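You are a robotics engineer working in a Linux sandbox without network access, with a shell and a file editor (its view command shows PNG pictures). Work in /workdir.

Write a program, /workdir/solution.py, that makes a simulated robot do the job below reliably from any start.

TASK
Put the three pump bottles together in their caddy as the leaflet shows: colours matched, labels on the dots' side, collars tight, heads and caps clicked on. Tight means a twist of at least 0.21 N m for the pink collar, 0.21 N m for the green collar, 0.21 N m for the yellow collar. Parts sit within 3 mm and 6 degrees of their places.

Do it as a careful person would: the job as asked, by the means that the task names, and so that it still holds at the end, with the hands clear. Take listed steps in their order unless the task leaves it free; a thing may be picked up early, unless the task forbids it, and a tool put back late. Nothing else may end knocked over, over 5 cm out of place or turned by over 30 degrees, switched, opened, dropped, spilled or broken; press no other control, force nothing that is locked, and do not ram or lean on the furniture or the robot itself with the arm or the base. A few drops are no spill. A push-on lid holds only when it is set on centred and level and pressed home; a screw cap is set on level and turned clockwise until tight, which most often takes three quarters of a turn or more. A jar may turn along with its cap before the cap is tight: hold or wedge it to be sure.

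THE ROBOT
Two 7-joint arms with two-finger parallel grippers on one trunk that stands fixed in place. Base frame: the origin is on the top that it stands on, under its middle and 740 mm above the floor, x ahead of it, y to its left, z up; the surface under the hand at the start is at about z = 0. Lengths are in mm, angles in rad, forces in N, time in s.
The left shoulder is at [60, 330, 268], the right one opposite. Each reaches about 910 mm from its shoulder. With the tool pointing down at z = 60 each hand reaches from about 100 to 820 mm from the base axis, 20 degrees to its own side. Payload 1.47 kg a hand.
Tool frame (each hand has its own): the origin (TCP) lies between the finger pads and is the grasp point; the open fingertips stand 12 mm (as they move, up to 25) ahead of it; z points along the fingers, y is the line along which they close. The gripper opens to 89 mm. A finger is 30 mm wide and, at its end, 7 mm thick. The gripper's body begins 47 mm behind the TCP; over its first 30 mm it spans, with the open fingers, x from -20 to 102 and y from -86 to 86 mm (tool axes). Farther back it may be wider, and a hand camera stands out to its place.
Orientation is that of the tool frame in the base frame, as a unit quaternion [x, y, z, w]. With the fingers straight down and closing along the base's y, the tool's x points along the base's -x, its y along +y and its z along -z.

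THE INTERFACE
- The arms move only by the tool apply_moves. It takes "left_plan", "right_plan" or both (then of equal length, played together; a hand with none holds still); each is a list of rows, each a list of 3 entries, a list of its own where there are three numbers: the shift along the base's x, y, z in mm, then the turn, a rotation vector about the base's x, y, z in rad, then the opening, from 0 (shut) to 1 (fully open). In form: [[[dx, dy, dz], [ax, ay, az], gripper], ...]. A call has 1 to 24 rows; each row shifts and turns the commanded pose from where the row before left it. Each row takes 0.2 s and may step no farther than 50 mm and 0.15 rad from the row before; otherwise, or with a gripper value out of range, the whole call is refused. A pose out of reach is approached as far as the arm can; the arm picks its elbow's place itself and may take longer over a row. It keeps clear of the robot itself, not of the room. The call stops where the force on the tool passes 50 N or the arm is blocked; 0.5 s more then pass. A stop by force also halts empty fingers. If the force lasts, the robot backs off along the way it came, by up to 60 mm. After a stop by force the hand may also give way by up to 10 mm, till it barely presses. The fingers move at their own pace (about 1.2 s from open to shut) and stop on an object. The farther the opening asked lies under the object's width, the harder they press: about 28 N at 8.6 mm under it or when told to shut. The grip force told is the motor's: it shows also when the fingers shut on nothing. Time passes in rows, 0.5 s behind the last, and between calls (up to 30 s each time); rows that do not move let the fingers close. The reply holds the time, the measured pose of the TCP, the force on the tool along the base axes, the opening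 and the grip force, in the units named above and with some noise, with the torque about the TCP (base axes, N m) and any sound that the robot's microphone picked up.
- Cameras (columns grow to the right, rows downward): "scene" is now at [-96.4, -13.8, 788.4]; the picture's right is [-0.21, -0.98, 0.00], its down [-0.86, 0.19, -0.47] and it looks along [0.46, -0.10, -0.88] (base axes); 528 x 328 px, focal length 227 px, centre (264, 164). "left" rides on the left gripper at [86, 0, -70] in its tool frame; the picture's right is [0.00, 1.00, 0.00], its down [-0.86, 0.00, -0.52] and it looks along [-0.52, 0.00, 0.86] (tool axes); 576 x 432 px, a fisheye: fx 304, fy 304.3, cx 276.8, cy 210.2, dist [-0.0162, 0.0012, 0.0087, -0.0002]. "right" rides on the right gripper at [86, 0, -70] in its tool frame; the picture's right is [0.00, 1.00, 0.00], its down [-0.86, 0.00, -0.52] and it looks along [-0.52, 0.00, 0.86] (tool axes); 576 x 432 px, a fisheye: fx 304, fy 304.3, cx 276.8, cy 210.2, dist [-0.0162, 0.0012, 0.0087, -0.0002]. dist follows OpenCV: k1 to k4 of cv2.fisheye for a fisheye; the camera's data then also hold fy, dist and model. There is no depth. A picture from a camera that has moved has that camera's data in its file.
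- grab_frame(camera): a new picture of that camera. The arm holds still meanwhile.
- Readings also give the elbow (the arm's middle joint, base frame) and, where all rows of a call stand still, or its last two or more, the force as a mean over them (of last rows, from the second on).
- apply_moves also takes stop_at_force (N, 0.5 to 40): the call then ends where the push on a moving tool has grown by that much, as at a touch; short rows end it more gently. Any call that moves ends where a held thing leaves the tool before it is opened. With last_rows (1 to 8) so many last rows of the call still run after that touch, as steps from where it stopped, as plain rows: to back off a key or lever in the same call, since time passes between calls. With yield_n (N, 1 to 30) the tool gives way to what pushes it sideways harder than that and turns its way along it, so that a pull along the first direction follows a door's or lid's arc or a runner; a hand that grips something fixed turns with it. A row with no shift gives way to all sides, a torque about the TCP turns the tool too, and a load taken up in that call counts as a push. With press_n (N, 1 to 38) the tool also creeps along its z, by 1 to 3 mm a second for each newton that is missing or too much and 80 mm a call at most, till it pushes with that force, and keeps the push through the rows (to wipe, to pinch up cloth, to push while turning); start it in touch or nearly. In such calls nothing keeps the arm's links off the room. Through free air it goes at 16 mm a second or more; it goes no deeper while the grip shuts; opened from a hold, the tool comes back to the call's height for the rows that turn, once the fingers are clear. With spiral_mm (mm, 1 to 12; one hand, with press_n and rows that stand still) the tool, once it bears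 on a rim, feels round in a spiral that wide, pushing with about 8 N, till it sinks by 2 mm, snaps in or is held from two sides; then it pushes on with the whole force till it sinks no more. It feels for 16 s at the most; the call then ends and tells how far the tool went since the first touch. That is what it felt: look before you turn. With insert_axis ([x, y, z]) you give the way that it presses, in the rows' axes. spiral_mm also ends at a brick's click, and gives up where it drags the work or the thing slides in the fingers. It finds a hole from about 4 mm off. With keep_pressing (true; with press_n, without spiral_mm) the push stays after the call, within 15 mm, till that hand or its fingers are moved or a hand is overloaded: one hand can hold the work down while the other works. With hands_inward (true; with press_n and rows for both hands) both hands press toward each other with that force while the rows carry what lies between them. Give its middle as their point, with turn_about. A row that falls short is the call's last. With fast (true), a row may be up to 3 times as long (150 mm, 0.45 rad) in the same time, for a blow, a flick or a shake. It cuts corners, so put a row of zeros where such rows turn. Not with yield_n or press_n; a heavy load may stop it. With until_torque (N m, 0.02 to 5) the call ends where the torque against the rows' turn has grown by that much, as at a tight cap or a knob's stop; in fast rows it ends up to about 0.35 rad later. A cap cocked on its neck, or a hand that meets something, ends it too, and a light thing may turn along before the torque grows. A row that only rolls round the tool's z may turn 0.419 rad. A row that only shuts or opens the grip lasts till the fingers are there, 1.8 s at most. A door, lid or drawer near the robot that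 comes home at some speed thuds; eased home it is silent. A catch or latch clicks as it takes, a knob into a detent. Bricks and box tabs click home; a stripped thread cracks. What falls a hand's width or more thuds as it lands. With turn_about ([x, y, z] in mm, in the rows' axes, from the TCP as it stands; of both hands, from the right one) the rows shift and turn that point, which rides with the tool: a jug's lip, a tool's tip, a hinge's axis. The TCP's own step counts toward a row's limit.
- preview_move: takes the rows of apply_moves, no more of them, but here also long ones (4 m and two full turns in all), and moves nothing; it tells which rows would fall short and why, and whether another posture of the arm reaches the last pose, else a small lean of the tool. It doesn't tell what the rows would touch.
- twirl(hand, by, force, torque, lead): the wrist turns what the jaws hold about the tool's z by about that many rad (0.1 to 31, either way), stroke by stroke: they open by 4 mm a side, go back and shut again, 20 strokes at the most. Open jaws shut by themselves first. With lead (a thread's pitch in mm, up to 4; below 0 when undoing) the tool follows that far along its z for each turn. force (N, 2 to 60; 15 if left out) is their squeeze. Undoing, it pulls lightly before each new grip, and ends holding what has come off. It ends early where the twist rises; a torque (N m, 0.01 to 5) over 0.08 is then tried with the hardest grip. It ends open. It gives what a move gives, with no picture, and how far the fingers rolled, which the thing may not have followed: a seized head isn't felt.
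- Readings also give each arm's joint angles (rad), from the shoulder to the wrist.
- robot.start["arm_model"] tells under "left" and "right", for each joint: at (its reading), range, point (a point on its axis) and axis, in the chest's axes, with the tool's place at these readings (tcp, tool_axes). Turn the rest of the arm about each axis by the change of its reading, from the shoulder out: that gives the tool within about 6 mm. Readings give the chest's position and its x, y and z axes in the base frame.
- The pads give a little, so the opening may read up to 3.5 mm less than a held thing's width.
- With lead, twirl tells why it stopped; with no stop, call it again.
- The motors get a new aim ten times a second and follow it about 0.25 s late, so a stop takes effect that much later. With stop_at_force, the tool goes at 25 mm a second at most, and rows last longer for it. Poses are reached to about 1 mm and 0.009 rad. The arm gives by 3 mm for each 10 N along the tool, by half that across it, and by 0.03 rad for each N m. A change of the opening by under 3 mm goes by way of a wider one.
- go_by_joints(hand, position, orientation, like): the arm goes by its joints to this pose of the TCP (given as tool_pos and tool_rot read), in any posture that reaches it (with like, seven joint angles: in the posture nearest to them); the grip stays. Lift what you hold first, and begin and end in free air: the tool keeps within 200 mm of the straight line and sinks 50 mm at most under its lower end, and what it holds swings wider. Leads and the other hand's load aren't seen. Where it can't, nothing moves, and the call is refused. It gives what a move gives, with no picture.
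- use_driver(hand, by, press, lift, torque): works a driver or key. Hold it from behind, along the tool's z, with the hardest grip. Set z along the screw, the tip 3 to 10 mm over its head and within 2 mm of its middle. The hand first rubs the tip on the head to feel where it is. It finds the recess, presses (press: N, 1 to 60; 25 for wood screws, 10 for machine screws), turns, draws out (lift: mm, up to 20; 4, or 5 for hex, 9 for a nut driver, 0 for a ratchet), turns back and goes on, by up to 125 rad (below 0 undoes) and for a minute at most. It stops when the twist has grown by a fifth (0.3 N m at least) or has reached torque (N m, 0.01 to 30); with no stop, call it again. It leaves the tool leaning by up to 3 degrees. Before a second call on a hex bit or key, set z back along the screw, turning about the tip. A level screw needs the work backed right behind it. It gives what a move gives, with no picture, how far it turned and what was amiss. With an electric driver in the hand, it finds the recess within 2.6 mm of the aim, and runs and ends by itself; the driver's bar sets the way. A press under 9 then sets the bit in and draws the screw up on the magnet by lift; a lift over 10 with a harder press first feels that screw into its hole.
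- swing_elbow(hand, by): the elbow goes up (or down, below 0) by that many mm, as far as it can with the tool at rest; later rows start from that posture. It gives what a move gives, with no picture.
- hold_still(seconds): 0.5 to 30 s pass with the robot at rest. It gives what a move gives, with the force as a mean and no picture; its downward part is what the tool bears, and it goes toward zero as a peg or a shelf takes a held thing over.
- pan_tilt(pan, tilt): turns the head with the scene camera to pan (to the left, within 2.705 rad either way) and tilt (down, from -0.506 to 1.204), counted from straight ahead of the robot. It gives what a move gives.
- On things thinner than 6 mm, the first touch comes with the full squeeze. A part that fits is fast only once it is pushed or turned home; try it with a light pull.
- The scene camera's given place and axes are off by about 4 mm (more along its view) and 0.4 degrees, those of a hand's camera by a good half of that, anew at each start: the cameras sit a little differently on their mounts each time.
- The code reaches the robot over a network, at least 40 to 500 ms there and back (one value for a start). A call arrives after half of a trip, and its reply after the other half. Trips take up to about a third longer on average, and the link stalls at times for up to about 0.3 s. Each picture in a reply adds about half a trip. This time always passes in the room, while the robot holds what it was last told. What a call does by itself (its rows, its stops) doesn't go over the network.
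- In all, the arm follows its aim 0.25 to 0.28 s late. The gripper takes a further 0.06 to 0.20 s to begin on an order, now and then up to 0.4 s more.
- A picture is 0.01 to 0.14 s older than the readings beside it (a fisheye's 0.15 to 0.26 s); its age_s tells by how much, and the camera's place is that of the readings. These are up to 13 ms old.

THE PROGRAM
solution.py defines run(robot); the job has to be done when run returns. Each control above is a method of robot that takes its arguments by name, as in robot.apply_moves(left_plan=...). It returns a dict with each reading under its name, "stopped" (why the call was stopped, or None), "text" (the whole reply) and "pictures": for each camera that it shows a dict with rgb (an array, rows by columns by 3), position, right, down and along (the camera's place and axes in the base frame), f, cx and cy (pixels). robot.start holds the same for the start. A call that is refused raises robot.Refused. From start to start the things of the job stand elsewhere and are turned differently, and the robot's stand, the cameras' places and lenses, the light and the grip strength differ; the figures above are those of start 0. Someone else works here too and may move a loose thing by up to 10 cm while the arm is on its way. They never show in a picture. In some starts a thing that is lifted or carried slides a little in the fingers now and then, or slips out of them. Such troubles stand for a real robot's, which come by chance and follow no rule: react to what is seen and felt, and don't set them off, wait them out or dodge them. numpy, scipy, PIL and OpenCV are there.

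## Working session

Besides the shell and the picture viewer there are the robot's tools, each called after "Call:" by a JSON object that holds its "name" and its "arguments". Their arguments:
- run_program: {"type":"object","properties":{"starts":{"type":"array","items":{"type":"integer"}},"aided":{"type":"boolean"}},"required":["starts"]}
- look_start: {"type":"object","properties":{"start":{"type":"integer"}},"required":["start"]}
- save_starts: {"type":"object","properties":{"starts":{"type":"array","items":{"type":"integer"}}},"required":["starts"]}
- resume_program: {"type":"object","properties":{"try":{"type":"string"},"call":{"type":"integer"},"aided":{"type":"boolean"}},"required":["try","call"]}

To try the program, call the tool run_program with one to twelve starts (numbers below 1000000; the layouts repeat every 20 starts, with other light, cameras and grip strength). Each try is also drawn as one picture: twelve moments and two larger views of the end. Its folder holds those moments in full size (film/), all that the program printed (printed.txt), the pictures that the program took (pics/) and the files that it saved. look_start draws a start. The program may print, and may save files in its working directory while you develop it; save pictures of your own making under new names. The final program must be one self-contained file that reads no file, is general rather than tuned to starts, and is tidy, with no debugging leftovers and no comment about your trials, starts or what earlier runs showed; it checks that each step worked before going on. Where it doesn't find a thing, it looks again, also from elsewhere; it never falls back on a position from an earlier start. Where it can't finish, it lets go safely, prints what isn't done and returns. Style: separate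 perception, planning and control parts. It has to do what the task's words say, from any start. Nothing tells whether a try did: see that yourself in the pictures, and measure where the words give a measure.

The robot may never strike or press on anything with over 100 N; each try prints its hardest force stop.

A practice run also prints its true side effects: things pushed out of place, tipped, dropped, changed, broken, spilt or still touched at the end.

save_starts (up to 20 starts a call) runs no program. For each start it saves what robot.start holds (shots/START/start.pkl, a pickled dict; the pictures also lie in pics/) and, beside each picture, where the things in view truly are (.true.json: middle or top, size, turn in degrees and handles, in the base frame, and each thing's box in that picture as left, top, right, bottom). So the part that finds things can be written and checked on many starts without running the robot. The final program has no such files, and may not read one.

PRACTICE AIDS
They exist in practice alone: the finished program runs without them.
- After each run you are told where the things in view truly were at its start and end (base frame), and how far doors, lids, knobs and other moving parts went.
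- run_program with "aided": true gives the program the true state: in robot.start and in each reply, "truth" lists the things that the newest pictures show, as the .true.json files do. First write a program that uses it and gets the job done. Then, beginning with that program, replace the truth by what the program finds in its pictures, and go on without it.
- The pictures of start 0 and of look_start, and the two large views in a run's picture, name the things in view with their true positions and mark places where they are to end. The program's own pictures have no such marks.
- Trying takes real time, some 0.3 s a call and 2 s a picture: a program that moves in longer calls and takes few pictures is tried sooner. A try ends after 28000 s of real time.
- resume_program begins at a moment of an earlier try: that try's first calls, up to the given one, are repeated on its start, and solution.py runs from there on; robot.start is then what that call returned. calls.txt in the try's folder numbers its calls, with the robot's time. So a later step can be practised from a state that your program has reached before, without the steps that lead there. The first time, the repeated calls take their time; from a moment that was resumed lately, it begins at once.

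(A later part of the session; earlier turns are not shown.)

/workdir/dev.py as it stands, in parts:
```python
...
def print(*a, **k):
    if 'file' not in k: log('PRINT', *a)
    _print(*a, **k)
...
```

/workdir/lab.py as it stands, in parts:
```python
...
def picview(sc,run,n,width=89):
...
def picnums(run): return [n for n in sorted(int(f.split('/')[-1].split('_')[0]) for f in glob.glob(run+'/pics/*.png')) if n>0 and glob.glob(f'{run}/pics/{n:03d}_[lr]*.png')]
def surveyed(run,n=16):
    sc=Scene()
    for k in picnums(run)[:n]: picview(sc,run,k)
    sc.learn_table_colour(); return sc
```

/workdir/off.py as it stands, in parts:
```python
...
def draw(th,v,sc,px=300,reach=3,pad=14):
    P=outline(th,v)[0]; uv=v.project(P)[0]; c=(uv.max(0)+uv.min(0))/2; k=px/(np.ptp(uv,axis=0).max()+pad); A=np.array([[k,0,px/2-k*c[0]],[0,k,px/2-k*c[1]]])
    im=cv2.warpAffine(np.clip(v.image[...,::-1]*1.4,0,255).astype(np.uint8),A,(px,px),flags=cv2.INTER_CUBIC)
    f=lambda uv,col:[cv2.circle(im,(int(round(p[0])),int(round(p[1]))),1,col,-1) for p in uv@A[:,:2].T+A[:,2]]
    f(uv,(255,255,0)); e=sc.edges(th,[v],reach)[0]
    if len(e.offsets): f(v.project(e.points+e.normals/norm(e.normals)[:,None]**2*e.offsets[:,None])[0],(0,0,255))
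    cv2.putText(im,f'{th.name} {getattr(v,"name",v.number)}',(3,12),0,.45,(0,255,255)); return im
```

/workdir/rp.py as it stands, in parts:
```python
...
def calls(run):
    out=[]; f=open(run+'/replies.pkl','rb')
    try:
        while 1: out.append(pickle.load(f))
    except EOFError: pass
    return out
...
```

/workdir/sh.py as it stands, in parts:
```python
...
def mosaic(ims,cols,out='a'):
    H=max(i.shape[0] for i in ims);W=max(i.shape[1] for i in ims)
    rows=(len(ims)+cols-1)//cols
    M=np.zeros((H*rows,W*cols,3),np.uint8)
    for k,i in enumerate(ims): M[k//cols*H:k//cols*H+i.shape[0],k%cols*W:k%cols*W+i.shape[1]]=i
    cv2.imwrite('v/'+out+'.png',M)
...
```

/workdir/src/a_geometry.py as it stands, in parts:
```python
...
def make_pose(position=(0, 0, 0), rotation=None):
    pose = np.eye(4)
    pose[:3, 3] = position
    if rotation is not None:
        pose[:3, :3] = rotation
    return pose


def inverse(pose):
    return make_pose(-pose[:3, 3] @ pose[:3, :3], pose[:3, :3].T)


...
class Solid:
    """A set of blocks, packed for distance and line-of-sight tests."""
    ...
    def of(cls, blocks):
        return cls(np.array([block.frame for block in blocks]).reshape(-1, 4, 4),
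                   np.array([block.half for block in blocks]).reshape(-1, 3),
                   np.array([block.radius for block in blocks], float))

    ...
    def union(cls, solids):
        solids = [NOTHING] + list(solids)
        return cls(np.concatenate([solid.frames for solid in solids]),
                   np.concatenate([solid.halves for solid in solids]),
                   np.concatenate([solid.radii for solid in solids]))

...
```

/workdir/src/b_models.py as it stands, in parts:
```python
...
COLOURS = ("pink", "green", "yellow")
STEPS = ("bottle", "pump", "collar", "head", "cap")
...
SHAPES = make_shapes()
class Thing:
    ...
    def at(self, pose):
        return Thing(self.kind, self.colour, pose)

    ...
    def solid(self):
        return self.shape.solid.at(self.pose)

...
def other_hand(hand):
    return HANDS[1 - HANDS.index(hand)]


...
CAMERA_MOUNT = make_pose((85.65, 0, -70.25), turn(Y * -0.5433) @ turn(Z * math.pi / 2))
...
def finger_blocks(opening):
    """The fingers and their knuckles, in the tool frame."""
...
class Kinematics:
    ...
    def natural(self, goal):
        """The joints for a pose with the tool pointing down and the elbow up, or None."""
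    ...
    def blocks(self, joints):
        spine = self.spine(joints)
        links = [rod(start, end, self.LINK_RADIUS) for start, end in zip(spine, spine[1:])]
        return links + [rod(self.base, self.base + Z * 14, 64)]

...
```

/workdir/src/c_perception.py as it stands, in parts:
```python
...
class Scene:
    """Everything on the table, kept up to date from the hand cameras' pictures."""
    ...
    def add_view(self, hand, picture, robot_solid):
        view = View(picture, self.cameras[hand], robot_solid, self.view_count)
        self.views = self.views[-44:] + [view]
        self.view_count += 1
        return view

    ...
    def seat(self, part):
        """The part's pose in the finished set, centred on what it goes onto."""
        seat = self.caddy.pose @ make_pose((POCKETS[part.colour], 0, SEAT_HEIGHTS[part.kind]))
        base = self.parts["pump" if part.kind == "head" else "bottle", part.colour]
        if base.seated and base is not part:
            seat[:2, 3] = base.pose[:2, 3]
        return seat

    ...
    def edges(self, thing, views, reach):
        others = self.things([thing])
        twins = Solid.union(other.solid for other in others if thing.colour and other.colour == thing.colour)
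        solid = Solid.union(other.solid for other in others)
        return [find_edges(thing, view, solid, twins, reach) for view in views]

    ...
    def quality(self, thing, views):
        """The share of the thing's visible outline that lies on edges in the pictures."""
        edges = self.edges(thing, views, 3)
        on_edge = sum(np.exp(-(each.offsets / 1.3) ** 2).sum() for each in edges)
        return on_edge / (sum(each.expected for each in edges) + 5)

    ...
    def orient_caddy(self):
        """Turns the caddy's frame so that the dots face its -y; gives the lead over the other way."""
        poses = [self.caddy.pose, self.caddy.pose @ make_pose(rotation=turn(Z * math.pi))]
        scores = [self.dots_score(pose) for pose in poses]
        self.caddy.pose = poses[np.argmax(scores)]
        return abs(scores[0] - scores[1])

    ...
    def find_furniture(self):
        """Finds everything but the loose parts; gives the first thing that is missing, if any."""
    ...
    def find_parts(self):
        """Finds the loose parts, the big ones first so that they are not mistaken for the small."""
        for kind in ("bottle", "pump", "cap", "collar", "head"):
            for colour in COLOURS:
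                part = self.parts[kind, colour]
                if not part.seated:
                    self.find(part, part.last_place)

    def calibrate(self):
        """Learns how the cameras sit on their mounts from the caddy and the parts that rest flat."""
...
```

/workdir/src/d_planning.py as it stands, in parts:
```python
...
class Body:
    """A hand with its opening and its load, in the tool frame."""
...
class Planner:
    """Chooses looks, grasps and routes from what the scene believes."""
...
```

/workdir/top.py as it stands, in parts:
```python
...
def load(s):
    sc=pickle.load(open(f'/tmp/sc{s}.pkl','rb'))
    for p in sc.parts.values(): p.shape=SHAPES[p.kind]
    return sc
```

```bash
cd /workdir; cat lab.py off.py top.py; cat t6.py t7.py mc.py
```

```text
from top import *
import json,glob
def picview(sc,run,n,width=89):
    f=glob.glob(f'{run}/pics/{n:03d}_*.png')[0]; p=json.load(open(f[:-3]+'json')); p['rgb']=cv2.imread(f)[...,::-1]
    h='left' if 'left' in f.split('/')[-1] else 'right'
    T=make_pose(p['position'],Rotation.from_matrix(np.column_stack([p['right'],p['down'],p['along']])).as_matrix())@inverse(CAMERA_MOUNT)
    m=[l for l in open(run+'/calls.log') if l.startswith(f'{n-1} ')]
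    if m: width=float(m[0].split(' w ')[1].split()[0])
    pl=Planner(sc,KIN); o=other_hand(h); q=KIN[h].natural(T)
    S=[Solid.of(finger_blocks(width)).at(T),Solid.of(KIN[o].blocks(KIN[o].natural(pl.parks[o]))),Body(89).solid.at(pl.parks[o])]+([Solid.of(KIN[h].blocks(q))] if q is not None else [])
    v=sc.add_view(h,p,Solid.union(S)); v.name=n; v.tool=T; return v
def picnums(run): return [n for n in sorted(int(f.split('/')[-1].split('_')[0]) for f in glob.glob(run+'/pics/*.png')) if n>0 and glob.glob(f'{run}/pics/{n:03d}_[lr]*.png')]
def surveyed(run,n=16):
    sc=Scene()
    for k in picnums(run)[:n]: picview(sc,run,k)
    sc.learn_table_colour(); return sc
import pickle,time,sys,os
os.environ['OPENBLAS_NUM_THREADS']='1'
exec(''.join(open('/workdir/src/'+f).read() for f in sorted(os.listdir('/workdir/src')) if f[0] in 'abcd' and f.endswith('.py')))
cv2.setNumThreads(1)
from sh import mosaic
np.set_printoptions(precision=2,suppress=True,linewidth=200)
STARTS=(100,101,103,104,105,106,110,111,112,113,117,119)
_st=pickle.load(open('/workdir/shots/3/start.pkl','rb'))
KIN={h:Kinematics(_st['arm_model'][h],make_pose(_st['chest position'])) for h in HANDS}
TN={'bottle':'bottle','pump':'pump','collar':'collar','head':'pump head','cap':'travel cap'}
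def rsolid(r,hand,p):
    S=[]
    for h in HANDS:
        T=make_pose(r[h+'_tool_pos'],Rotation.from_quat(r[h+'_tool_rot']).as_matrix())
        S+=[Solid.of(finger_blocks(r[h+'_grip_width'])+(HAND_BODY+HAND_CAMERA if h!=hand else [])).at(T),Solid.of(KIN[h].blocks(np.array(r[h+'_joint angles'])))]
    return Solid.union(S)
def addv(sc,shots,f):
    for n,h,p,_,r in shots:
        if f(n): v=sc.add_view(h,p,rsolid(r,h,p)); v.name=n
def tcentre(th):
    c={'bottle':[0,0,53],'pump':[0,0,-33.5],'collar':[0,0,9],'head':[0,-3,7.5],'cap':[0,0,32],'caddy':[0,0,20]}[th.kind]; return to_outer(th.pose,c)
def err(th,T):
    t=T.get((th.colour+' '+TN[th.kind]) if th.colour else 'bottle caddy')
    if th.pose is None: return 'LOST',True
    e=tcentre(th)-t['centre']; tl=np.degrees(tilt_of(th.pose))-t['tilt']; y=np.degrees(wrap(heading(th.pose[:3,0])-np.radians(t['yaw']))) if th.kind in('bottle','head','caddy') and t['tilt']<5 else 0
    return f'{e} tilt {t["tilt"]}{tl:+.0f} yaw{y:+.0f}',(norm(e)>2.2 or abs(tl)>5 or abs(y)>(12 if th.kind=='head' else 3))
def draw(th,v,sc,px=300,reach=3,pad=14):
    P=outline(th,v)[0]; uv=v.project(P)[0]; c=(uv.max(0)+uv.min(0))/2; k=px/(np.ptp(uv,axis=0).max()+pad); A=np.array([[k,0,px/2-k*c[0]],[0,k,px/2-k*c[1]]])
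    im=cv2.warpAffine(np.clip(v.image[...,::-1]*1.4,0,255).astype(np.uint8),A,(px,px),flags=cv2.INTER_CUBIC)
    f=lambda uv,col:[cv2.circle(im,(int(round(p[0])),int(round(p[1]))),1,col,-1) for p in uv@A[:,:2].T+A[:,2]]
    f(uv,(255,255,0)); e=sc.edges(th,[v],reach)[0]
    if len(e.offsets): f(v.project(e.points+e.normals/norm(e.normals)[:,None]**2*e.offsets[:,None])[0],(0,0,255))
    cv2.putText(im,f'{th.name} {getattr(v,"name",v.number)}',(3,12),0,.45,(0,255,255)); return im
from off import *
COL={'pink':(160,90,255),'green':(60,200,60),'yellow':(0,220,240),None:(130,130,130),'wood':(120,160,200)}
def top(sc,centre=(360,-100),span=1300,px=800,tools=()):
    im=np.full((px,px,3),40,np.uint8); k=px/span
    f=lambda P:np.column_stack([px/2-(P[:,1]-centre[1])*k,px/2-(P[:,0]-centre[0])*k]).round().astype(np.int32)
    for th in sc.boards+sorted(sc.things(),key=lambda t:t.middle[2]):
        for b in th.shape.blocks:
            h=cv2.convexHull(f(to_outer(th.pose,b.vertices())))
            cv2.fillConvexPoly(im,h,COL[th.colour] if th.kind!='cap' else tuple(int(c*.5+120) for c in COL[th.colour])); cv2.polylines(im,[h],True,(0,0,0))
        if th.kind in('caddy','bottle'): p=f(to_outer(th.pose,np.array([[0,-38 if th.kind=='caddy' else -23,50]])))[0]; cv2.circle(im,tuple(map(int,p)),3,(255,255,255),-1)
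    for a in KIN.values(): cv2.circle(im,tuple(map(int,f(a.base[None])[0])),int(64*k),(200,200,200),1)
    for T,op in tools:
        for b in finger_blocks(op)+HAND_BODY+HAND_CAMERA: cv2.polylines(im,[cv2.convexHull(f(to_outer(T,b.vertices())))],True,(255,255,0))
    return im
def load(s):
    sc=pickle.load(open(f'/tmp/sc{s}.pkl','rb'))
    for p in sc.parts.values(): p.shape=SHAPES[p.kind]
    return sc
# planner test on all 20 layouts, from truth of the saved starts plus surveyed scenes
from top import *
def simulate(sc,pl,p,out,seat=True):
    for step in range(4):
        t=time.time(); L=next((l for h in pl.hands_for(p.middle) for l in pl.looks(h,p.middle,(105,25),lambda a:0)),None); t1=time.time(); r=pl.grasp(p); dt=time.time()-t1
        if r is None: out.append(f'{p.name}: NONE {dt:.0f}s at {p.middle.round()} tilt {np.degrees(tilt_of(p.pose)):.0f}'); return False
        h,g=r; tool=p.pose@inverse(g.hold); sp=pl.workspace(h,[p]); gap=sp.gap(tool,Body(g.opening))
        if L is None or g.attitude is not None or gap<5 or dt>3 or tool_tilt(tool)>.05 or t1-t>2: out.append(f'{p.name} {h[0]} r{norm((p.middle-KIN[h].base)[:2]):.0f} tilt{np.degrees(tool_tilt(tool)):.0f}>{"seat" if g.attitude is None else round(np.degrees(tool_tilt(g.attitude)))} gap{gap:.1f} op{g.opening:.0f} {dt:.1f}s look {L and int(L[0][2,3])} {t1-t:.1f}s')
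        if g.attitude is None: return True
        q=sp.route_from_entry(backed_off(tool,standoff(p,g)),Body(g.opening)).joints; lifted=shifted(tool,Z*lift_height(p)); q=sp.trace(q,sweep(backed_off(tool,standoff(p,g)),tool)+sweep(tool,lifted),Body(g.opening),1)
        p.pose=pl.delivery(sp,q,lifted,p,g).goal
        if tilt_of(p.pose)<.7: p.pose=make_pose([*p.middle[:2],0 if p.cloud[:,2].min()<4 else 8],turn(Z*heading(p.pose[:3,0])))
    return False
def clean(sc):
    for p in sc.parts.values():
        if p.pose is not None and .001<tilt_of(p.pose)<.3: m=p.middle; p.pose=make_pose([m[0],m[1],min((0,8,116),key=lambda z:abs(z-p.pose[2,3]))],turn(Z*heading(p.pose[:3,0])))
    return sc
if __name__=='__main__':
  for s in map(int,sys.argv[1:]):
    sc=clean(load(s)); pl=Planner(sc,KIN); out=[]; t0=time.time()
    for k in STEPS:
        for c in COLOURS:
            p=sc.parts[k,c]
            if p.pose is not None: simulate(sc,pl,p,out)
            p.pose=sc.seat(p); p.seated=True
    print(s,f'{time.time()-t0:.0f}s',*out,sep='\n    ',flush=True)
from t6 import *
def upto(s,kind,col):
    sc=clean(load(s)); pl=Planner(sc,KIN)
    for k in STEPS:
        for c in COLOURS:
            p=sc.parts[k,c]
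            if (k,c)==(kind,col): return sc,pl,p
            p.pose=sc.seat(p); p.seated=True
def why(sc,pl,p,n=12):
    rows=[]
    for cost,g in grasp_candidates(p):
        T=p.pose@inverse(g.hold)
        for h in HANDS:
            if norm((p.middle-KIN[h].base)[:2])>REACH: continue
            sp=SP.setdefault((id(sc),h),None) or pl.workspace(h,[p]); SP[id(sc),h]=sp
            reach=abs(to_outer(g.hold,p.shape.cloud)[:,1]).max(); b=Body(2*reach+7)
            rows.append((sp.gap(T,b),h,T,g,b,sp))
    rows.sort(key=lambda r:-r[0]); bulk=p.shape.cloud[p.shape.solid.only([0]).distance(p.shape.cloud)<.1]
    for gap,h,T,g,b,sp in rows[:n]:
        P=to_outer(T,b.probes); print(h,'gap %.1f robot %.1f tilt %.0f'%(gap,sp.robot.distance(P).min(),np.degrees(tool_tilt(T))),'self %.1f'%Body(g.width).distance(inverse(g.hold),bulk),'reach',sp.reaches(T,b),'back',[round(sp.gap(backed_off(T,k),b),1) for k in (25,55)],'closing',g.hold[1,:3])
    return rows
SP={}
if __name__=='__main__':
    sc,pl,p=upto(105,'head','yellow'); print(p.pose); rows=why(sc,pl,p)
    cv2.imwrite('v/a.png',top(sc,(150,-200),420,700,[(rows[0][2],30)]))
# Monte-Carlo: a part lies or stands at a random place, at the stage at which it is needed
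from t7 import *
def random_case(seed):
    rng=np.random.default_rng(seed); s=rng.choice([100,101,102,103,104,105,106,107,110,111,112,113,117,119]); k=rng.choice(STEPS); c=rng.choice(COLOURS)
    sc,pl,p=upto(s,k,c); mode=rng.choice(['up','lie','lie','down'] if k in('collar','head','cap') else ['lie'] if k=='pump' else ['up','lie'])
    others=Solid.union([t.solid for t in sc.things([p])]+[Solid.of(K.blocks(K.zero)).only([0,-1]) for K in KIN.values()]); boards=Solid.union(b.solid for b in sc.boards)
    while True:
        xy=np.array([rng.uniform(50,sc.table[1,0]-120),rng.uniform(sc.table[0,1]+150,sc.table[1,1]-150),0])
        if rng.random()<.5: xy=sc.caddy.pose[:3,3]+[*rng.normal(0,110,2),0]
        R=turn(Z*rng.uniform(0,TAU))@turn(X*{'up':0,'lie':math.pi/2,'down':math.pi}[mode])@turn(Z*(rng.uniform(-1.8,1.8)+math.pi if k=='head' and mode=='lie' else rng.integers(4)*TAU/4))
        if k=='pump': R=turn(Z*rng.uniform(0,TAU))@turn(X*(math.pi/2-0.09))
        V=p.shape.vertices@R.T; T=make_pose(xy-R@p.shape.middle*[1,1,0]-Z*V[:,2].min(),R); C=to_outer(T,p.shape.cloud)
        d=boards.distance(C*[1,1,0]+Z*4)
        if d.min()<0:
            if d.max()>0: continue
            T=shifted(T,Z*8); C=C+Z*8
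        gap=others.distance(C).min()
        if gap>0.5 and 40<xy[0]<sc.table[1,0]-100: break
    p.pose=T; return s,sc,pl,p,mode,gap
if __name__=='__main__':
  for seed in range(int(sys.argv[1]),int(sys.argv[2])):
    s,sc,pl,p,mode,gap=random_case(seed); out=[]; t=time.time(); m=p.middle
    near=min(sc.things([p]),key=lambda t:t.solid.distance(p.cloud).min()).name
    ok=simulate(sc,pl,p,out)
    print(seed,s,'OK' if ok else 'FAIL',p.kind,mode,m.round(),'gap %.0f'%gap,near,'r%.0f'%min(norm((m-K.base)[:2]) for K in KIN.values()),'%.0fs'%(time.time()-t),len(out),'' if ok else out,flush=True)
```

```bash
cd /workdir; ls runs/019_start110/pics | head -80 | tail -30; ls runs/019_start110; python3 - <<'E'
from lab import *
import pickle
def replies(run):
    f=open(run+'/replies.pkl','rb'); out=[]
    while True:
        try: out.append(pickle.load(f))
        except EOFError: return out
R=replies('runs/019_start110'); print(R[256][0], R[256][2].keys()); print([t for t in R[256][2]['truth'] if 'caddy' in t['name']])
E
```

```text
1002_right.json
1002_right.png
1005_right.json
1005_right.png
1011_right.json
1011_right.png
1020_right.json
1020_right.png
1034_left.json
1034_left.png
1037_left.json
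1037_left.png
1046_right.json
1046_right.png
104_left.json
104_left.png
1053_right.json
1053_right.png
1057_right.json
1057_right.png
1068_right.json
1068_right.png
1071_right.json
1071_right.png
1078_left.json
1078_left.png
107_left.json
107_left.png
1081_left.json
1081_left.png
calls.log
calls.txt
film
film.png
log.txt
pics
printed.txt
solution.pyTraceback (most recent call last):
  File "<stdin>", line 8, in <module>
  File "<stdin>", line 4, in replies
FileNotFoundError: [Errno 2] No such file or directory: 'runs/019_start110/replies.pkl'
```

```bash
cd /workdir; cat > u1.py <<'E'
from lab import *
run='runs/019_start110'
sc=surveyed(run); print(sc.find_furniture()); sc.find_parts()
nums=picnums(run)
for k in nums[16:24]: picview(sc,run,k)
sc.calibrate(); sc.orient_caddy()
pickle.dump(sc,open('/tmp/u110.pkl','wb'))
ims=[]
for k in (253,256,340,343):
    v=picview(sc,run,k); print(k,sc.quality(sc.caddy,[v]), sc.edges(sc.caddy,[v],3)[0].expected); ims.append(draw(sc.caddy,v,sc,600))
mosaic(ims,2)
E
python3 u1.py; cat sh.py
```

```text
None
import sys,pickle,cv2,numpy as np
# sh.py run scale cols names...
def mosaic(ims,cols,out='a'):
    H=max(i.shape[0] for i in ims);W=max(i.shape[1] for i in ims)
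    rows=(len(ims)+cols-1)//cols
    M=np.zeros((H*rows,W*cols,3),np.uint8)
    for k,i in enumerate(ims): M[k//cols*H:k//cols*H+i.shape[0],k%cols*W:k%cols*W+i.shape[1]]=i
    cv2.imwrite('v/'+out+'.png',M)
if __name__=='__main__':
    S=pickle.load(open(sys.argv[1]+'/shots.pkl','rb')); sc=float(sys.argv[2]); cols=int(sys.argv[3]); ims=[]
    for n in sys.argv[4:]:
        crop=None
        if '@' in n: n,c=n.split('@'); crop=list(map(int,c.split(',')))
        s=[s for s in S if s[0]==n][0]; im=s[2]['rgb'][...,::-1]
        if crop: im=im[crop[1]:crop[3],crop[0]:crop[2]]
        im=np.ascontiguousarray(cv2.resize(im[::-1,::-1],None,fx=sc,fy=sc,interpolation=cv2.INTER_CUBIC)); cv2.putText(im,n,(3,12),0,0.45,(0,255,255),1); ims.append(im)
    mosaic(ims,cols)Traceback (most recent call last):
  File "/workdir/u1.py", line 10, in <module>
    v=picview(sc,run,k); print(k,sc.quality(sc.caddy,[v]), sc.edges(sc.caddy,[v],3)[0].expected); ims.append(draw(sc.caddy,v,sc,600))
  File "/workdir/lab.py", line 4, in picview
    f=glob.glob(f'{run}/pics/{n:03d}_*.png')[0]; p=json.load(open(f[:-3]+'json')); p['rgb']=cv2.imread(f)[...,::-1]
      ~~~~~~~~~~~~~~~~~~~~~~~~~~~~~~~~~~~~~~^^^
IndexError: list index out of range
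```

View /workdir/v/a.png

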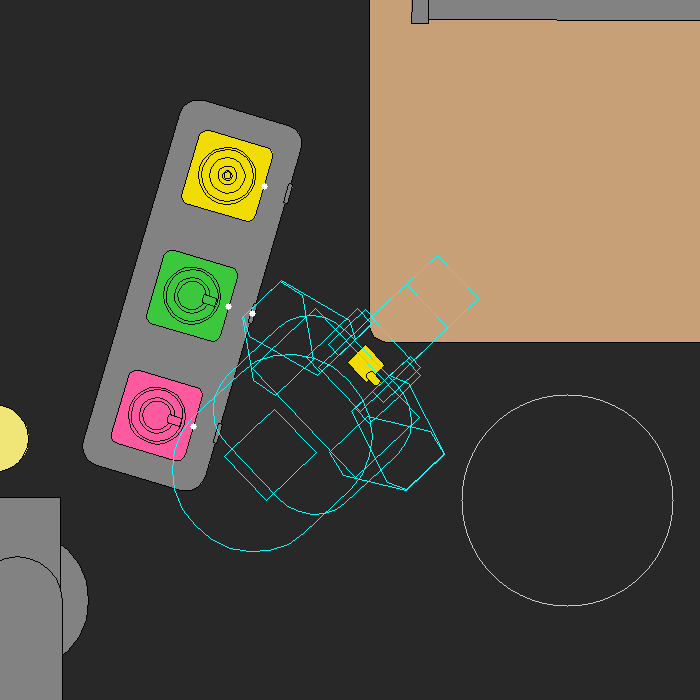

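```bash
cd /workdir; python3 -c "
from lab import *
print(picnums('runs/019_start110')[:80])"; sed -n 250,258p runs/019_start110/calls.txt | cut -c1-150;  sed -n 250,258p runs/019_start110/calls.log | cut -c1-150
```

```text
[6, 9, 13, 16, 20, 23, 28, 32, 38, 42, 45, 49, 52, 56, 61, 64, 71, 74, 81, 84, 94, 98, 104, 107, 113, 116, 121, 132, 143, 146, 156, 159, 162, 173, 176, 189, 192, 200, 203, 209, 219, 228, 231, 237, 240, 249, 258, 265, 268, 275, 278, 281, 290, 293, 296, 308, 311, 314, 317, 320, 323, 328, 331, 337, 340, 343, 347, 350, 353, 357, 360, 364, 367, 373, 381, 384, 388, 399, 402, 405]
250 399.2 s apply_moves
251 400.6 s apply_moves
252 401.4 s apply_moves
253 401.5 s grab_frame
254 402.8 s apply_moves
255 403.6 s apply_moves
256 403.7 s grab_frame
257 408.2 s apply_moves
258 409.0 s apply_moves
319 486.6 apply r 1x[0. 0. 0.]  [420.6, -330.3, 345.4] y1.57 t0.00 F [0.4, 0.3, 0.2] M [-0.01, 0.01, 0.01] w 88.3   
321 490.0 go_by r   [412.3, -529.1, 345.0] y1.57 t0.00 F [0.3, -0.6, -0.3] M [0.02, -0.01, 0.01] w 88.3  [-0.5, -0.25, -0.01, 1.96, -0.0, 1.43, 1.06] 
322 491.4 apply r 4x[  -1.1    0.4 -124. ]  [411.6, -527.7, 221.0] y1.57 t0.01 F [-0.1, -1.1, -0.1] M [0.02, 0.0, 0.0] w 88.9   
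323 492.2 apply r 1x[0. 0. 0.]  [411.2, -527.7, 221.0] y1.57 t0.01 F [-0.7, 0.7, -0.1] M [0.05, 0.01, -0.02] w 88.4   
325 493.5 apply r 3x[ 0.1 79.1 -0.1]  [410.7, -447.5, 220.1] y-4.71 t0.00 F [-0.8, -1.0, -0.6] M [0.02, -0.05, -0.01] w 88.4   
326 494.4 apply r 1x[0. 0. 0.]  [410.9, -447.5, 220.0] y-4.71 t0.00 F [0.0, 0.8, 0.5] M [-0.01, 0.03, -0.01] w 88.4   
328 501.8 apply r 4x[  0.3   0.  124.4]  [410.5, -448.6, 344.4] y-4.71 t0.00 F [0.1, -0.1, -0.2] M [0.0, 0.0, 0.02] w 88.4   
329 506.1 go_by r   [412.2, -509.9, 345.3] y-1.62 t0.00 F [0.9, -0.2, 0.0] M [0.01, -0.05, 0.01] w 88.4  [-0.46, -0.28, -0.01, 1.99, -0.0, 1.43, -1.99
330 507.8 apply r 5x[  -1.3    0.1 -159.3]  [410.8, -509.1, 185.8] y-1.62 t0.00 F [0.9, -0.7, -0.2] M [0.04, 0.01, 0.0] w 26.1   
```

```bash
cd /workdir; python3 - <<'E'
from lab import *
run='runs/019_start110'
g=[int(l.split()[0]) for l in open(run+'/calls.txt') if 'grab_frame' in l]; p=picnums(run); print(len(g),len(p)); print(list(zip(g,p))[:60]); print(list(zip(g,p))[-10:])
E
grep -n "update\|pick\|fit_hold" runs/019_start110/log.txt | head -20
```

```text
220 220
[(5, 6), (8, 9), (11, 13), (14, 16), (17, 20), (20, 23), (24, 28), (27, 32), (32, 38), (35, 42), (38, 45), (41, 49), (44, 52), (47, 56), (51, 61), (54, 64), (59, 71), (62, 74), (67, 81), (70, 84), (78, 94), (81, 98), (86, 104), (89, 107), (94, 113), (97, 116), (101, 121), (110, 132), (120, 143), (123, 146), (131, 156), (134, 159), (137, 162), (146, 173), (149, 176), (161, 189), (164, 192), (171, 200), (174, 203), (179, 209), (188, 219), (196, 228), (199, 231), (204, 237), (207, 240), (215, 249), (223, 258), (230, 265), (233, 268), (239, 275), (242, 278), (245, 281), (253, 290), (256, 293), (259, 296), (270, 308), (273, 311), (276, 314), (279, 317), (282, 320)]
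[(1049, 1113), (1052, 1116), (1059, 1123), (1077, 1141), (1085, 1149), (1088, 1152), (1092, 1156), (1100, 1165), (1103, 1168), (1119, 1184)]
5:151s #97 update pink bottle q0.66 lead0.87 since0 err[ 0.5 -0.3  0.1] tilt 0+0 yaw-1 
7:164s #105 pick w46.2 err[ 0.8 -0.6  0.1] tilt 0+0 yaw-0 
8:178s #110 fit_hold v27 d[ 0.3 -0.4 -0.4] [-0.1 -0.5 -0.2] err[ 0.3 -0.6  0.6] tilt 0+1 yaw+1 
16:209s #134 update green bottle q0.77 lead1.25 since0 err[ 0.7 -0.3  0.3] tilt 0+0 yaw+0 
19:223s #141 pick w45.7 err[ 1.1 -0.2  0. ] tilt 0+0 yaw+0 
20:231s #146 fit_hold v33 d[-0.4 -0.1  0.2] [-0.1  0.3 -0. ] err[-0.2 -0.9  0.8] tilt 0+1 yaw-0 
21:233s #149 fit_hold v34 d[-0.1  0.   0.1] [ 0.2 -0.1 -0.1] err[ 0.3 -0.7  0.4] tilt 0+1 yaw+0 
30:265s #174 update yellow bottle q0.68 lead0.92 since0 err[ 0.8 -0.5 -0. ] tilt 0+0 yaw-1 
32:288s #184 pick w46.1 err[ 0.9 -0.1 -0.2] tilt 0+0 yaw+0 
33:296s #188 fit_hold v40 d[-0.4 -0.2 -0.2] [-0.4 -0.4 -0.2] err[ 0.7 -1.1 -0.3] tilt 0+1 yaw+0 
34:308s #199 update yellow bottle q0.91 lead0.00 since41 err[ 0.4 -0.6  0.1] tilt 0+0 yaw-0 
35:323s #207 update yellow bottle q0.84 lead0.91 since41 err[ 0.7 -1.   0.2] tilt 0+0 yaw-0 
37:348s #219 pick w46.1 err[ 0.6 -0.3 -0.2] tilt 0+0 yaw-0 
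38:357s #223 fit_hold v46 d[ 0.3 -0.  -0.2] [ 0.2 -0.7 -0.1] err[ 0.8 -0.2 -0.1] tilt 0+0 yaw-0 
46:381s #242 update pink pump q0.66 lead1.40 since0 err[ 0.7  0.3 -0.4] tilt 0+0 
50:395s #249 pick w12.7 err[ 0.9  0.2 -0.2] tilt 0+0 
51:401s #253 fit_hold v52 d[ 0.1 -0.2 -0.2] [ 0.4  0.7 -0.1] err[0.1 0.5 0.3] tilt 1-0 
52:404s #256 fit_hold v53 d[ 0.1  0.  -0.2] [ 0.  -0.5 -0. ] err[0.9 0.3 0.2] tilt 1-0 
55:409s #259 fit_hold v54 d[-0.2  0.4 -0.1] [0.2 1.  0. ] err[-0.   1.   0.4] tilt 0+1 
58:494s #327 update pink pump q0.58 lead1.40 since55 err[ 0.7 -0.  -0.5] tilt 0+0 
```

```bash
cd /workdir; cat >> lab.py <<'E'
import functools,ast,re
@functools.lru_cache(None)
def _maps(run):
    g=[int(l.split()[0]) for l in open(run+'/calls.txt') if 'grab_frame' in l]
    W={}
    for l in open(run+'/calls.log'):
        if ' w ' in l: W[int(l.split()[0])]=float(l.split(' w ')[1].split()[0])
    return g,picnums(run),W
def byview(sc,run,k,load=None):
    g,p,W=_maps(run); n=p[k]
    f=glob.glob(f'{run}/pics/{n:03d}_*.png')[0]; pic=json.load(open(f[:-3]+'json')); pic['rgb']=cv2.imread(f)[...,::-1]
    h='left' if 'left' in f.split('/')[-1] else 'right'
    T=make_pose(pic['position'],Rotation.from_matrix(np.column_stack([pic['right'],pic['down'],pic['along']])).as_matrix())@inverse(CAMERA_MOUNT)
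    pl=Planner(sc,KIN); o=other_hand(h); q=KIN[h].natural(T)
    S=[Solid.of(finger_blocks(W.get(g[k]-1,89))).at(T),Solid.of(KIN[o].blocks(KIN[o].natural(pl.parks[o]))),Body(89).solid.at(pl.parks[o])]+([Solid.of(KIN[h].blocks(q))] if q is not None else [])
    v=sc.add_view(h,pic,Solid.union(S)); v.name=k; v.tool=T; v.call=g[k]; return v
def viewof(run,call): return int(np.searchsorted(_maps(run)[0],call,'right'))-1
def scene_of(run):
    f='/tmp/u_'+run.split('/')[-1]+'.pkl'
    if os.path.exists(f):
        sc=pickle.load(open(f,'rb'))
        for t in [sc.caddy,sc.rack,sc.leaflet,sc.post,*sc.boards,*sc.parts.values()]: t.shape=SHAPES[t.kind]
        return sc
    sc=Scene()
    for k in range(16): byview(sc,run,k)
    sc.find_furniture(); sc.find_parts()
    for k in range(16,24): byview(sc,run,k)
    sc.calibrate(); sc.orient_caddy(); pickle.dump(sc,open(f,'wb')); return sc
def stage(sc,kind,col):
    for k in STEPS:
        for c in COLOURS:
            p=sc.parts[k,c]
            if (k,c)==(kind,col): return p
            p.pose=sc.seat(p); p.seated=True
def whole(v,text=''):
    im=np.clip(v.image[...,::-1]*1.4,0,255).astype(np.uint8); cv2.putText(im,f'{v.name} #{v.call} {text}',(3,14),0,.5,(0,255,255)); return im
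E
cat > u1.py <<'E'
from lab import *
ims=[]
for run,kind,col,vs in (('runs/019_start110','pump','pink',(52,53)),('runs/019_start118','cap','green',(119,120)),('runs/019_start108','cap','yellow',(136,137))):
  sc=scene_of(run); p=stage(sc,kind,col); p.pose=None
  for k in vs:
    v=byview(sc,run,k); print(k,sc.quality(sc.caddy,[v]), sc.edges(sc.caddy,[v],3)[0].expected); ims.append(draw(sc.caddy,v,sc,560))
mosaic(ims,3)
E
python3 u1.py
```

```text
52 0.21786606730800573 127
53 0.3894051040802639 119
119 0.3122320939020373 113
120 0.3294913346452746 129
136 0.4170067780245419 144
137 0.33692416408314196 126
```

View /workdir/v/a.png

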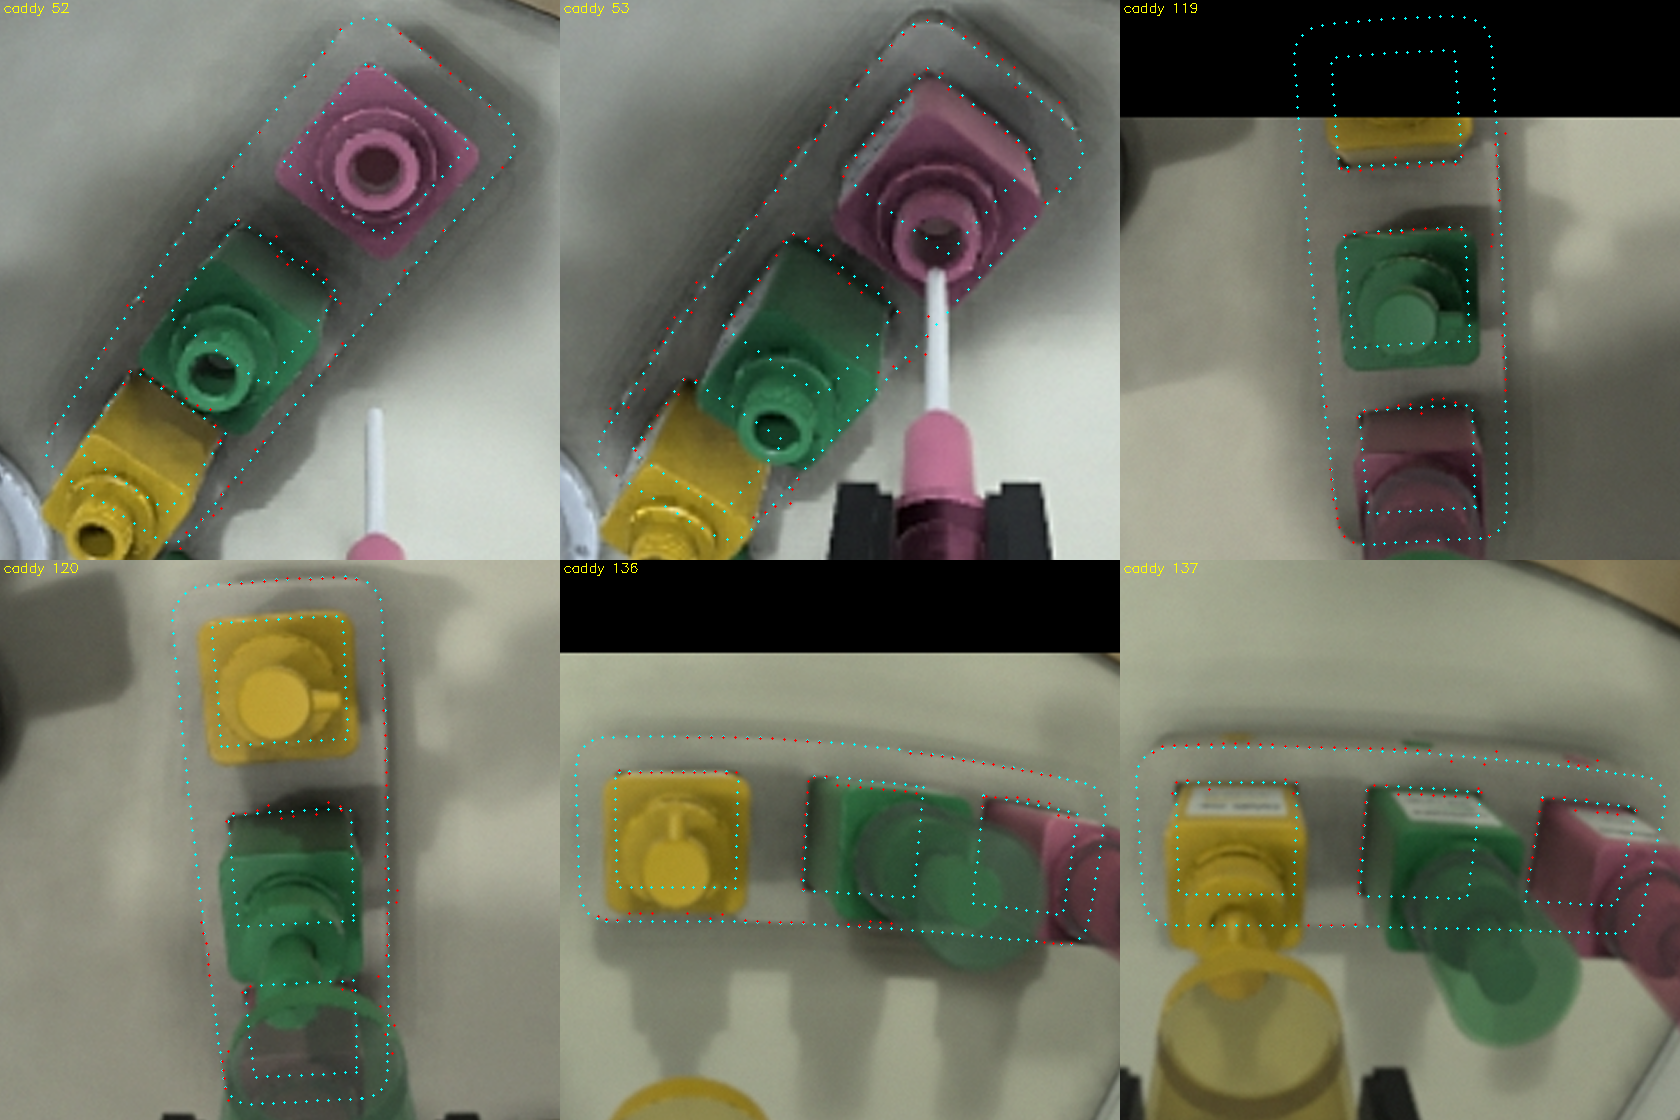

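```bash
cd /workdir; grep -n "yellow" runs/019_start109/log.txt | tail -60 | cut -c1-200; tail -32 runs/019_start109/log.txt | cut -c1-200
```

```text
30:289s #164 update yellow bottle q0.86 lead0.09 since0 err[-1.2 -0.1 -0. ] tilt 90-0 
31:304s #172 update yellow bottle q0.83 lead0.95 since0 err[-1.1 -0.2  0.1] tilt 90+0 
32:304s #172 grasp yellow bottle left tilt0>0 open60 
35:352s #198 update yellow bottle q0.89 lead0.00 since43 err[-1.4  0.4 -0. ] tilt 90-0 
37:361s #204 update yellow bottle q0.87 lead0.28 since43 err[-1.1  0.4  0.2] tilt 90-0 
38:376s #212 update yellow bottle q0.84 lead1.05 since43 err[-1.2  0.3  0.3] tilt 90-0 
39:376s #212 grasp yellow bottle left tilt37>52 open60 
42:427s #238 update yellow bottle q0.80 lead0.00 since51 err[-1.3  0.6  0.2] tilt 0+0 yaw+0 
43:440s #246 update yellow bottle q0.86 lead0.89 since51 err[-1.1  0.6  0.4] tilt 0+0 yaw+0 
45:440s #246 grasp yellow bottle left tilt0>seat open60 
52:492s #273 seat_offset yellow bottle [ 1.3  1.4 -0.4] err[-1.7  1.3 -0.3] tilt 0+0 yaw+0 
54:492s #273 install yellow bottle seated=True err[-1.7  1.3 -0.3] tilt 0+0 yaw+0
68:640s #368 still_there yellow pump False err[-0.6  1.8 -0.5] tilt 0+0 
100:760s #436 update yellow pump q0.56 lead1.40 since0 err[ 0.3 -0.4 -0.6] tilt 0+0 
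102:760s #436 grasp yellow pump right tilt0>seat open27 
111:903s #522 update yellow pump q0.69 lead1.40 since102 err[-1.2 -0.4 -0.4] tilt 0+0 
113:903s #522 grasp yellow pump right tilt0>seat open27 
118:934s #537   follow yellow bottle q0.86 d[ 0.7 -0.5] err[-0.6  0.   0.1] tilt 0+0 yaw-0
121:949s #546 seat_offset yellow pump [-0.5  0.9 -0. ] err[-1.4 -0.8 -0.4] tilt 0+0 
122:949s #546 install yellow pump seated=True err[-1.4 -0.8 -0.4] tilt 0+0
173:1564s #811 update yellow collar q0.73 lead1.57 since0 err[-0.7 -0.1  0. ] tilt 0+0 
174:1564s #811 grasp yellow collar right tilt22>23 open45 
177:1602s #833 update yellow collar q0.85 lead1.54 since184 err[-0.9  0.1 -0. ] tilt 0+0 
178:1602s #833 grasp yellow collar right tilt0>seat open45 
187:1746s #924 update yellow collar q0.82 lead1.52 since190 err[-1.1  0.1  0. ] tilt 0+0 
188:1746s #924 grasp yellow collar left tilt8>8 open45 (18s cpu)
191:1824s #956 update yellow collar q0.89 lead1.48 since210 err[-1.4 -0.3  0. ] tilt 0+0 
192:1824s #956 grasp yellow collar left tilt8>8 open45 (17s cpu)
195:1899s #988 update yellow collar q0.90 lead1.52 since214 err[-1.   0.1  0. ] tilt 0+0 
196:1899s #988 grasp yellow collar left tilt8>8 open45 (18s cpu)
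199:1975s #1019 update yellow collar q0.91 lead1.42 since218 err[-0.5  0.1 -0. ] tilt 0+0 
200:1975s #1019 grasp yellow collar left tilt7>8 open45 (19s cpu)
203:2053s #1050 update yellow collar q0.89 lead1.45 since222 err[-0.8  0.4 -0. ] tilt 0+0 
204:2053s #1050 grasp yellow collar left tilt8>8 open45 (20s cpu)
207:2133s #1082 update yellow collar q0.89 lead1.43 since226 err[-0.6 -0.6  0. ] tilt 0+0 
208:2133s #1082 grasp yellow collar left tilt8>8 open45 (17s cpu)
211:2186s #1102 install yellow collar seated=False err[-2.2 -0.5 -0.1] tilt 0+0
213:2207s #1113 update yellow collar q0.88 lead1.48 since230 err[-1.4 -0.1  0. ] tilt 0+0 
214:2207s #1113 grasp yellow collar left tilt8>8 open45 (18s cpu)
217:2284s #1144 update yellow collar q0.88 lead1.44 since234 err[-1.1  0.   0. ] tilt 0+0 
218:2284s #1144 grasp yellow collar left tilt8>8 open45 (17s cpu)
221:2357s #1175 update yellow collar q0.88 lead1.45 since238 err[-1.  -0.1  0. ] tilt 0+0 
222:2357s #1175 grasp yellow collar left tilt8>8 open45 (20s cpu)
225:2437s #1207 update yellow collar q0.88 lead1.45 since242 err[-0.8 -0.4 -0. ] tilt 0+0 
226:2437s #1207 grasp yellow collar left tilt8>8 open45 (21s cpu)
229:2516s #1238 update yellow collar q0.88 lead1.48 since246 err[-1.1  0.2 -0. ] tilt 0+0 
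230:2516s #1238 grasp yellow collar left tilt7>8 open45 (18s cpu)
233:2592s #1269 update yellow collar q0.88 lead1.48 since250 err[-1.1 -0.4  0. ] tilt 0+0 
234:2592s #1269 grasp yellow collar left tilt8>8 open45 (20s cpu)
237:2670s #1300 update yellow collar q0.88 lead1.46 since254 err[-0.7 -0.3  0. ] tilt 0+0 
238:2670s #1300 grasp yellow collar left tilt8>8 open45 (19s cpu)
241:2746s #1331 update yellow collar q0.88 lead1.49 since258 err[-1.4  0.2  0. ] tilt 0+0 
242:2746s #1331 grasp yellow collar left tilt8>8 open45 (18s cpu)
245:2801s #1351 install yellow collar seated=False err[-0.7 -0.7 -0.2] tilt 0+0
    ~~~~~~~~~~~~^^
  File "solution.py", line 2432, in assemble
    self.install(parts[kind, colour])
    ~~~~~~~~~~~~^^^^^^^^^^^^^^^^^^^^^
  File "solution.py", line 2536, in _in
    if not p.seated: _install(s, p); log('install', f'{p.name} seated={p.seated} {_err(p)}\n')
                     ~~~~~~~~^^^^^^
  File "solution.py", line 2405, in install
    self.locate(part)
    ~~~~~~~~~~~^^^^^^
  File "solution.py", line 2318, in locate
    fit = scene.update(part, first)
  File "solution.py", line 2510, in g
    t = time.process_time(); r = f(self, *a, **k); out = text(self, r, *a); t = time.process_time() - t
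                                 ~^^^^^^^^^^^^^^^
  File "solution.py", line 1196, in update
    if self.still_there(part, first) is False:
       ~~~~~~~~~~~~~~~~^^^^^^^^^^^^^
  File "solution.py", line 2510, in g
    t = time.process_time(); r = f(self, *a, **k); out = text(self, r, *a); t = time.process_time() - t
                                 ~^^^^^^^^^^^^^^^
  File "solution.py", line 1187, in still_there
    quality = self.refine(trial, (7, 5, 3, 2)).quality
              ~~~~~~~~~~~^^^^^^^^^^^^^^^^^^^^^
  File "solution.py", line 953, in refine
    quality, prior = self.quality(part, views), self.resting_prior(part)
                                                ~~~~~~~~~~~~~~~~~~^^^^^^
  File "solution.py", line 939, in resting_prior
    drop = min((height - bottom for height in self.resting_heights(thing, thing.middle, rotation)), key=abs)
ValueError: min() iterable argument is empty

2922s #1427 END cpu 369
```

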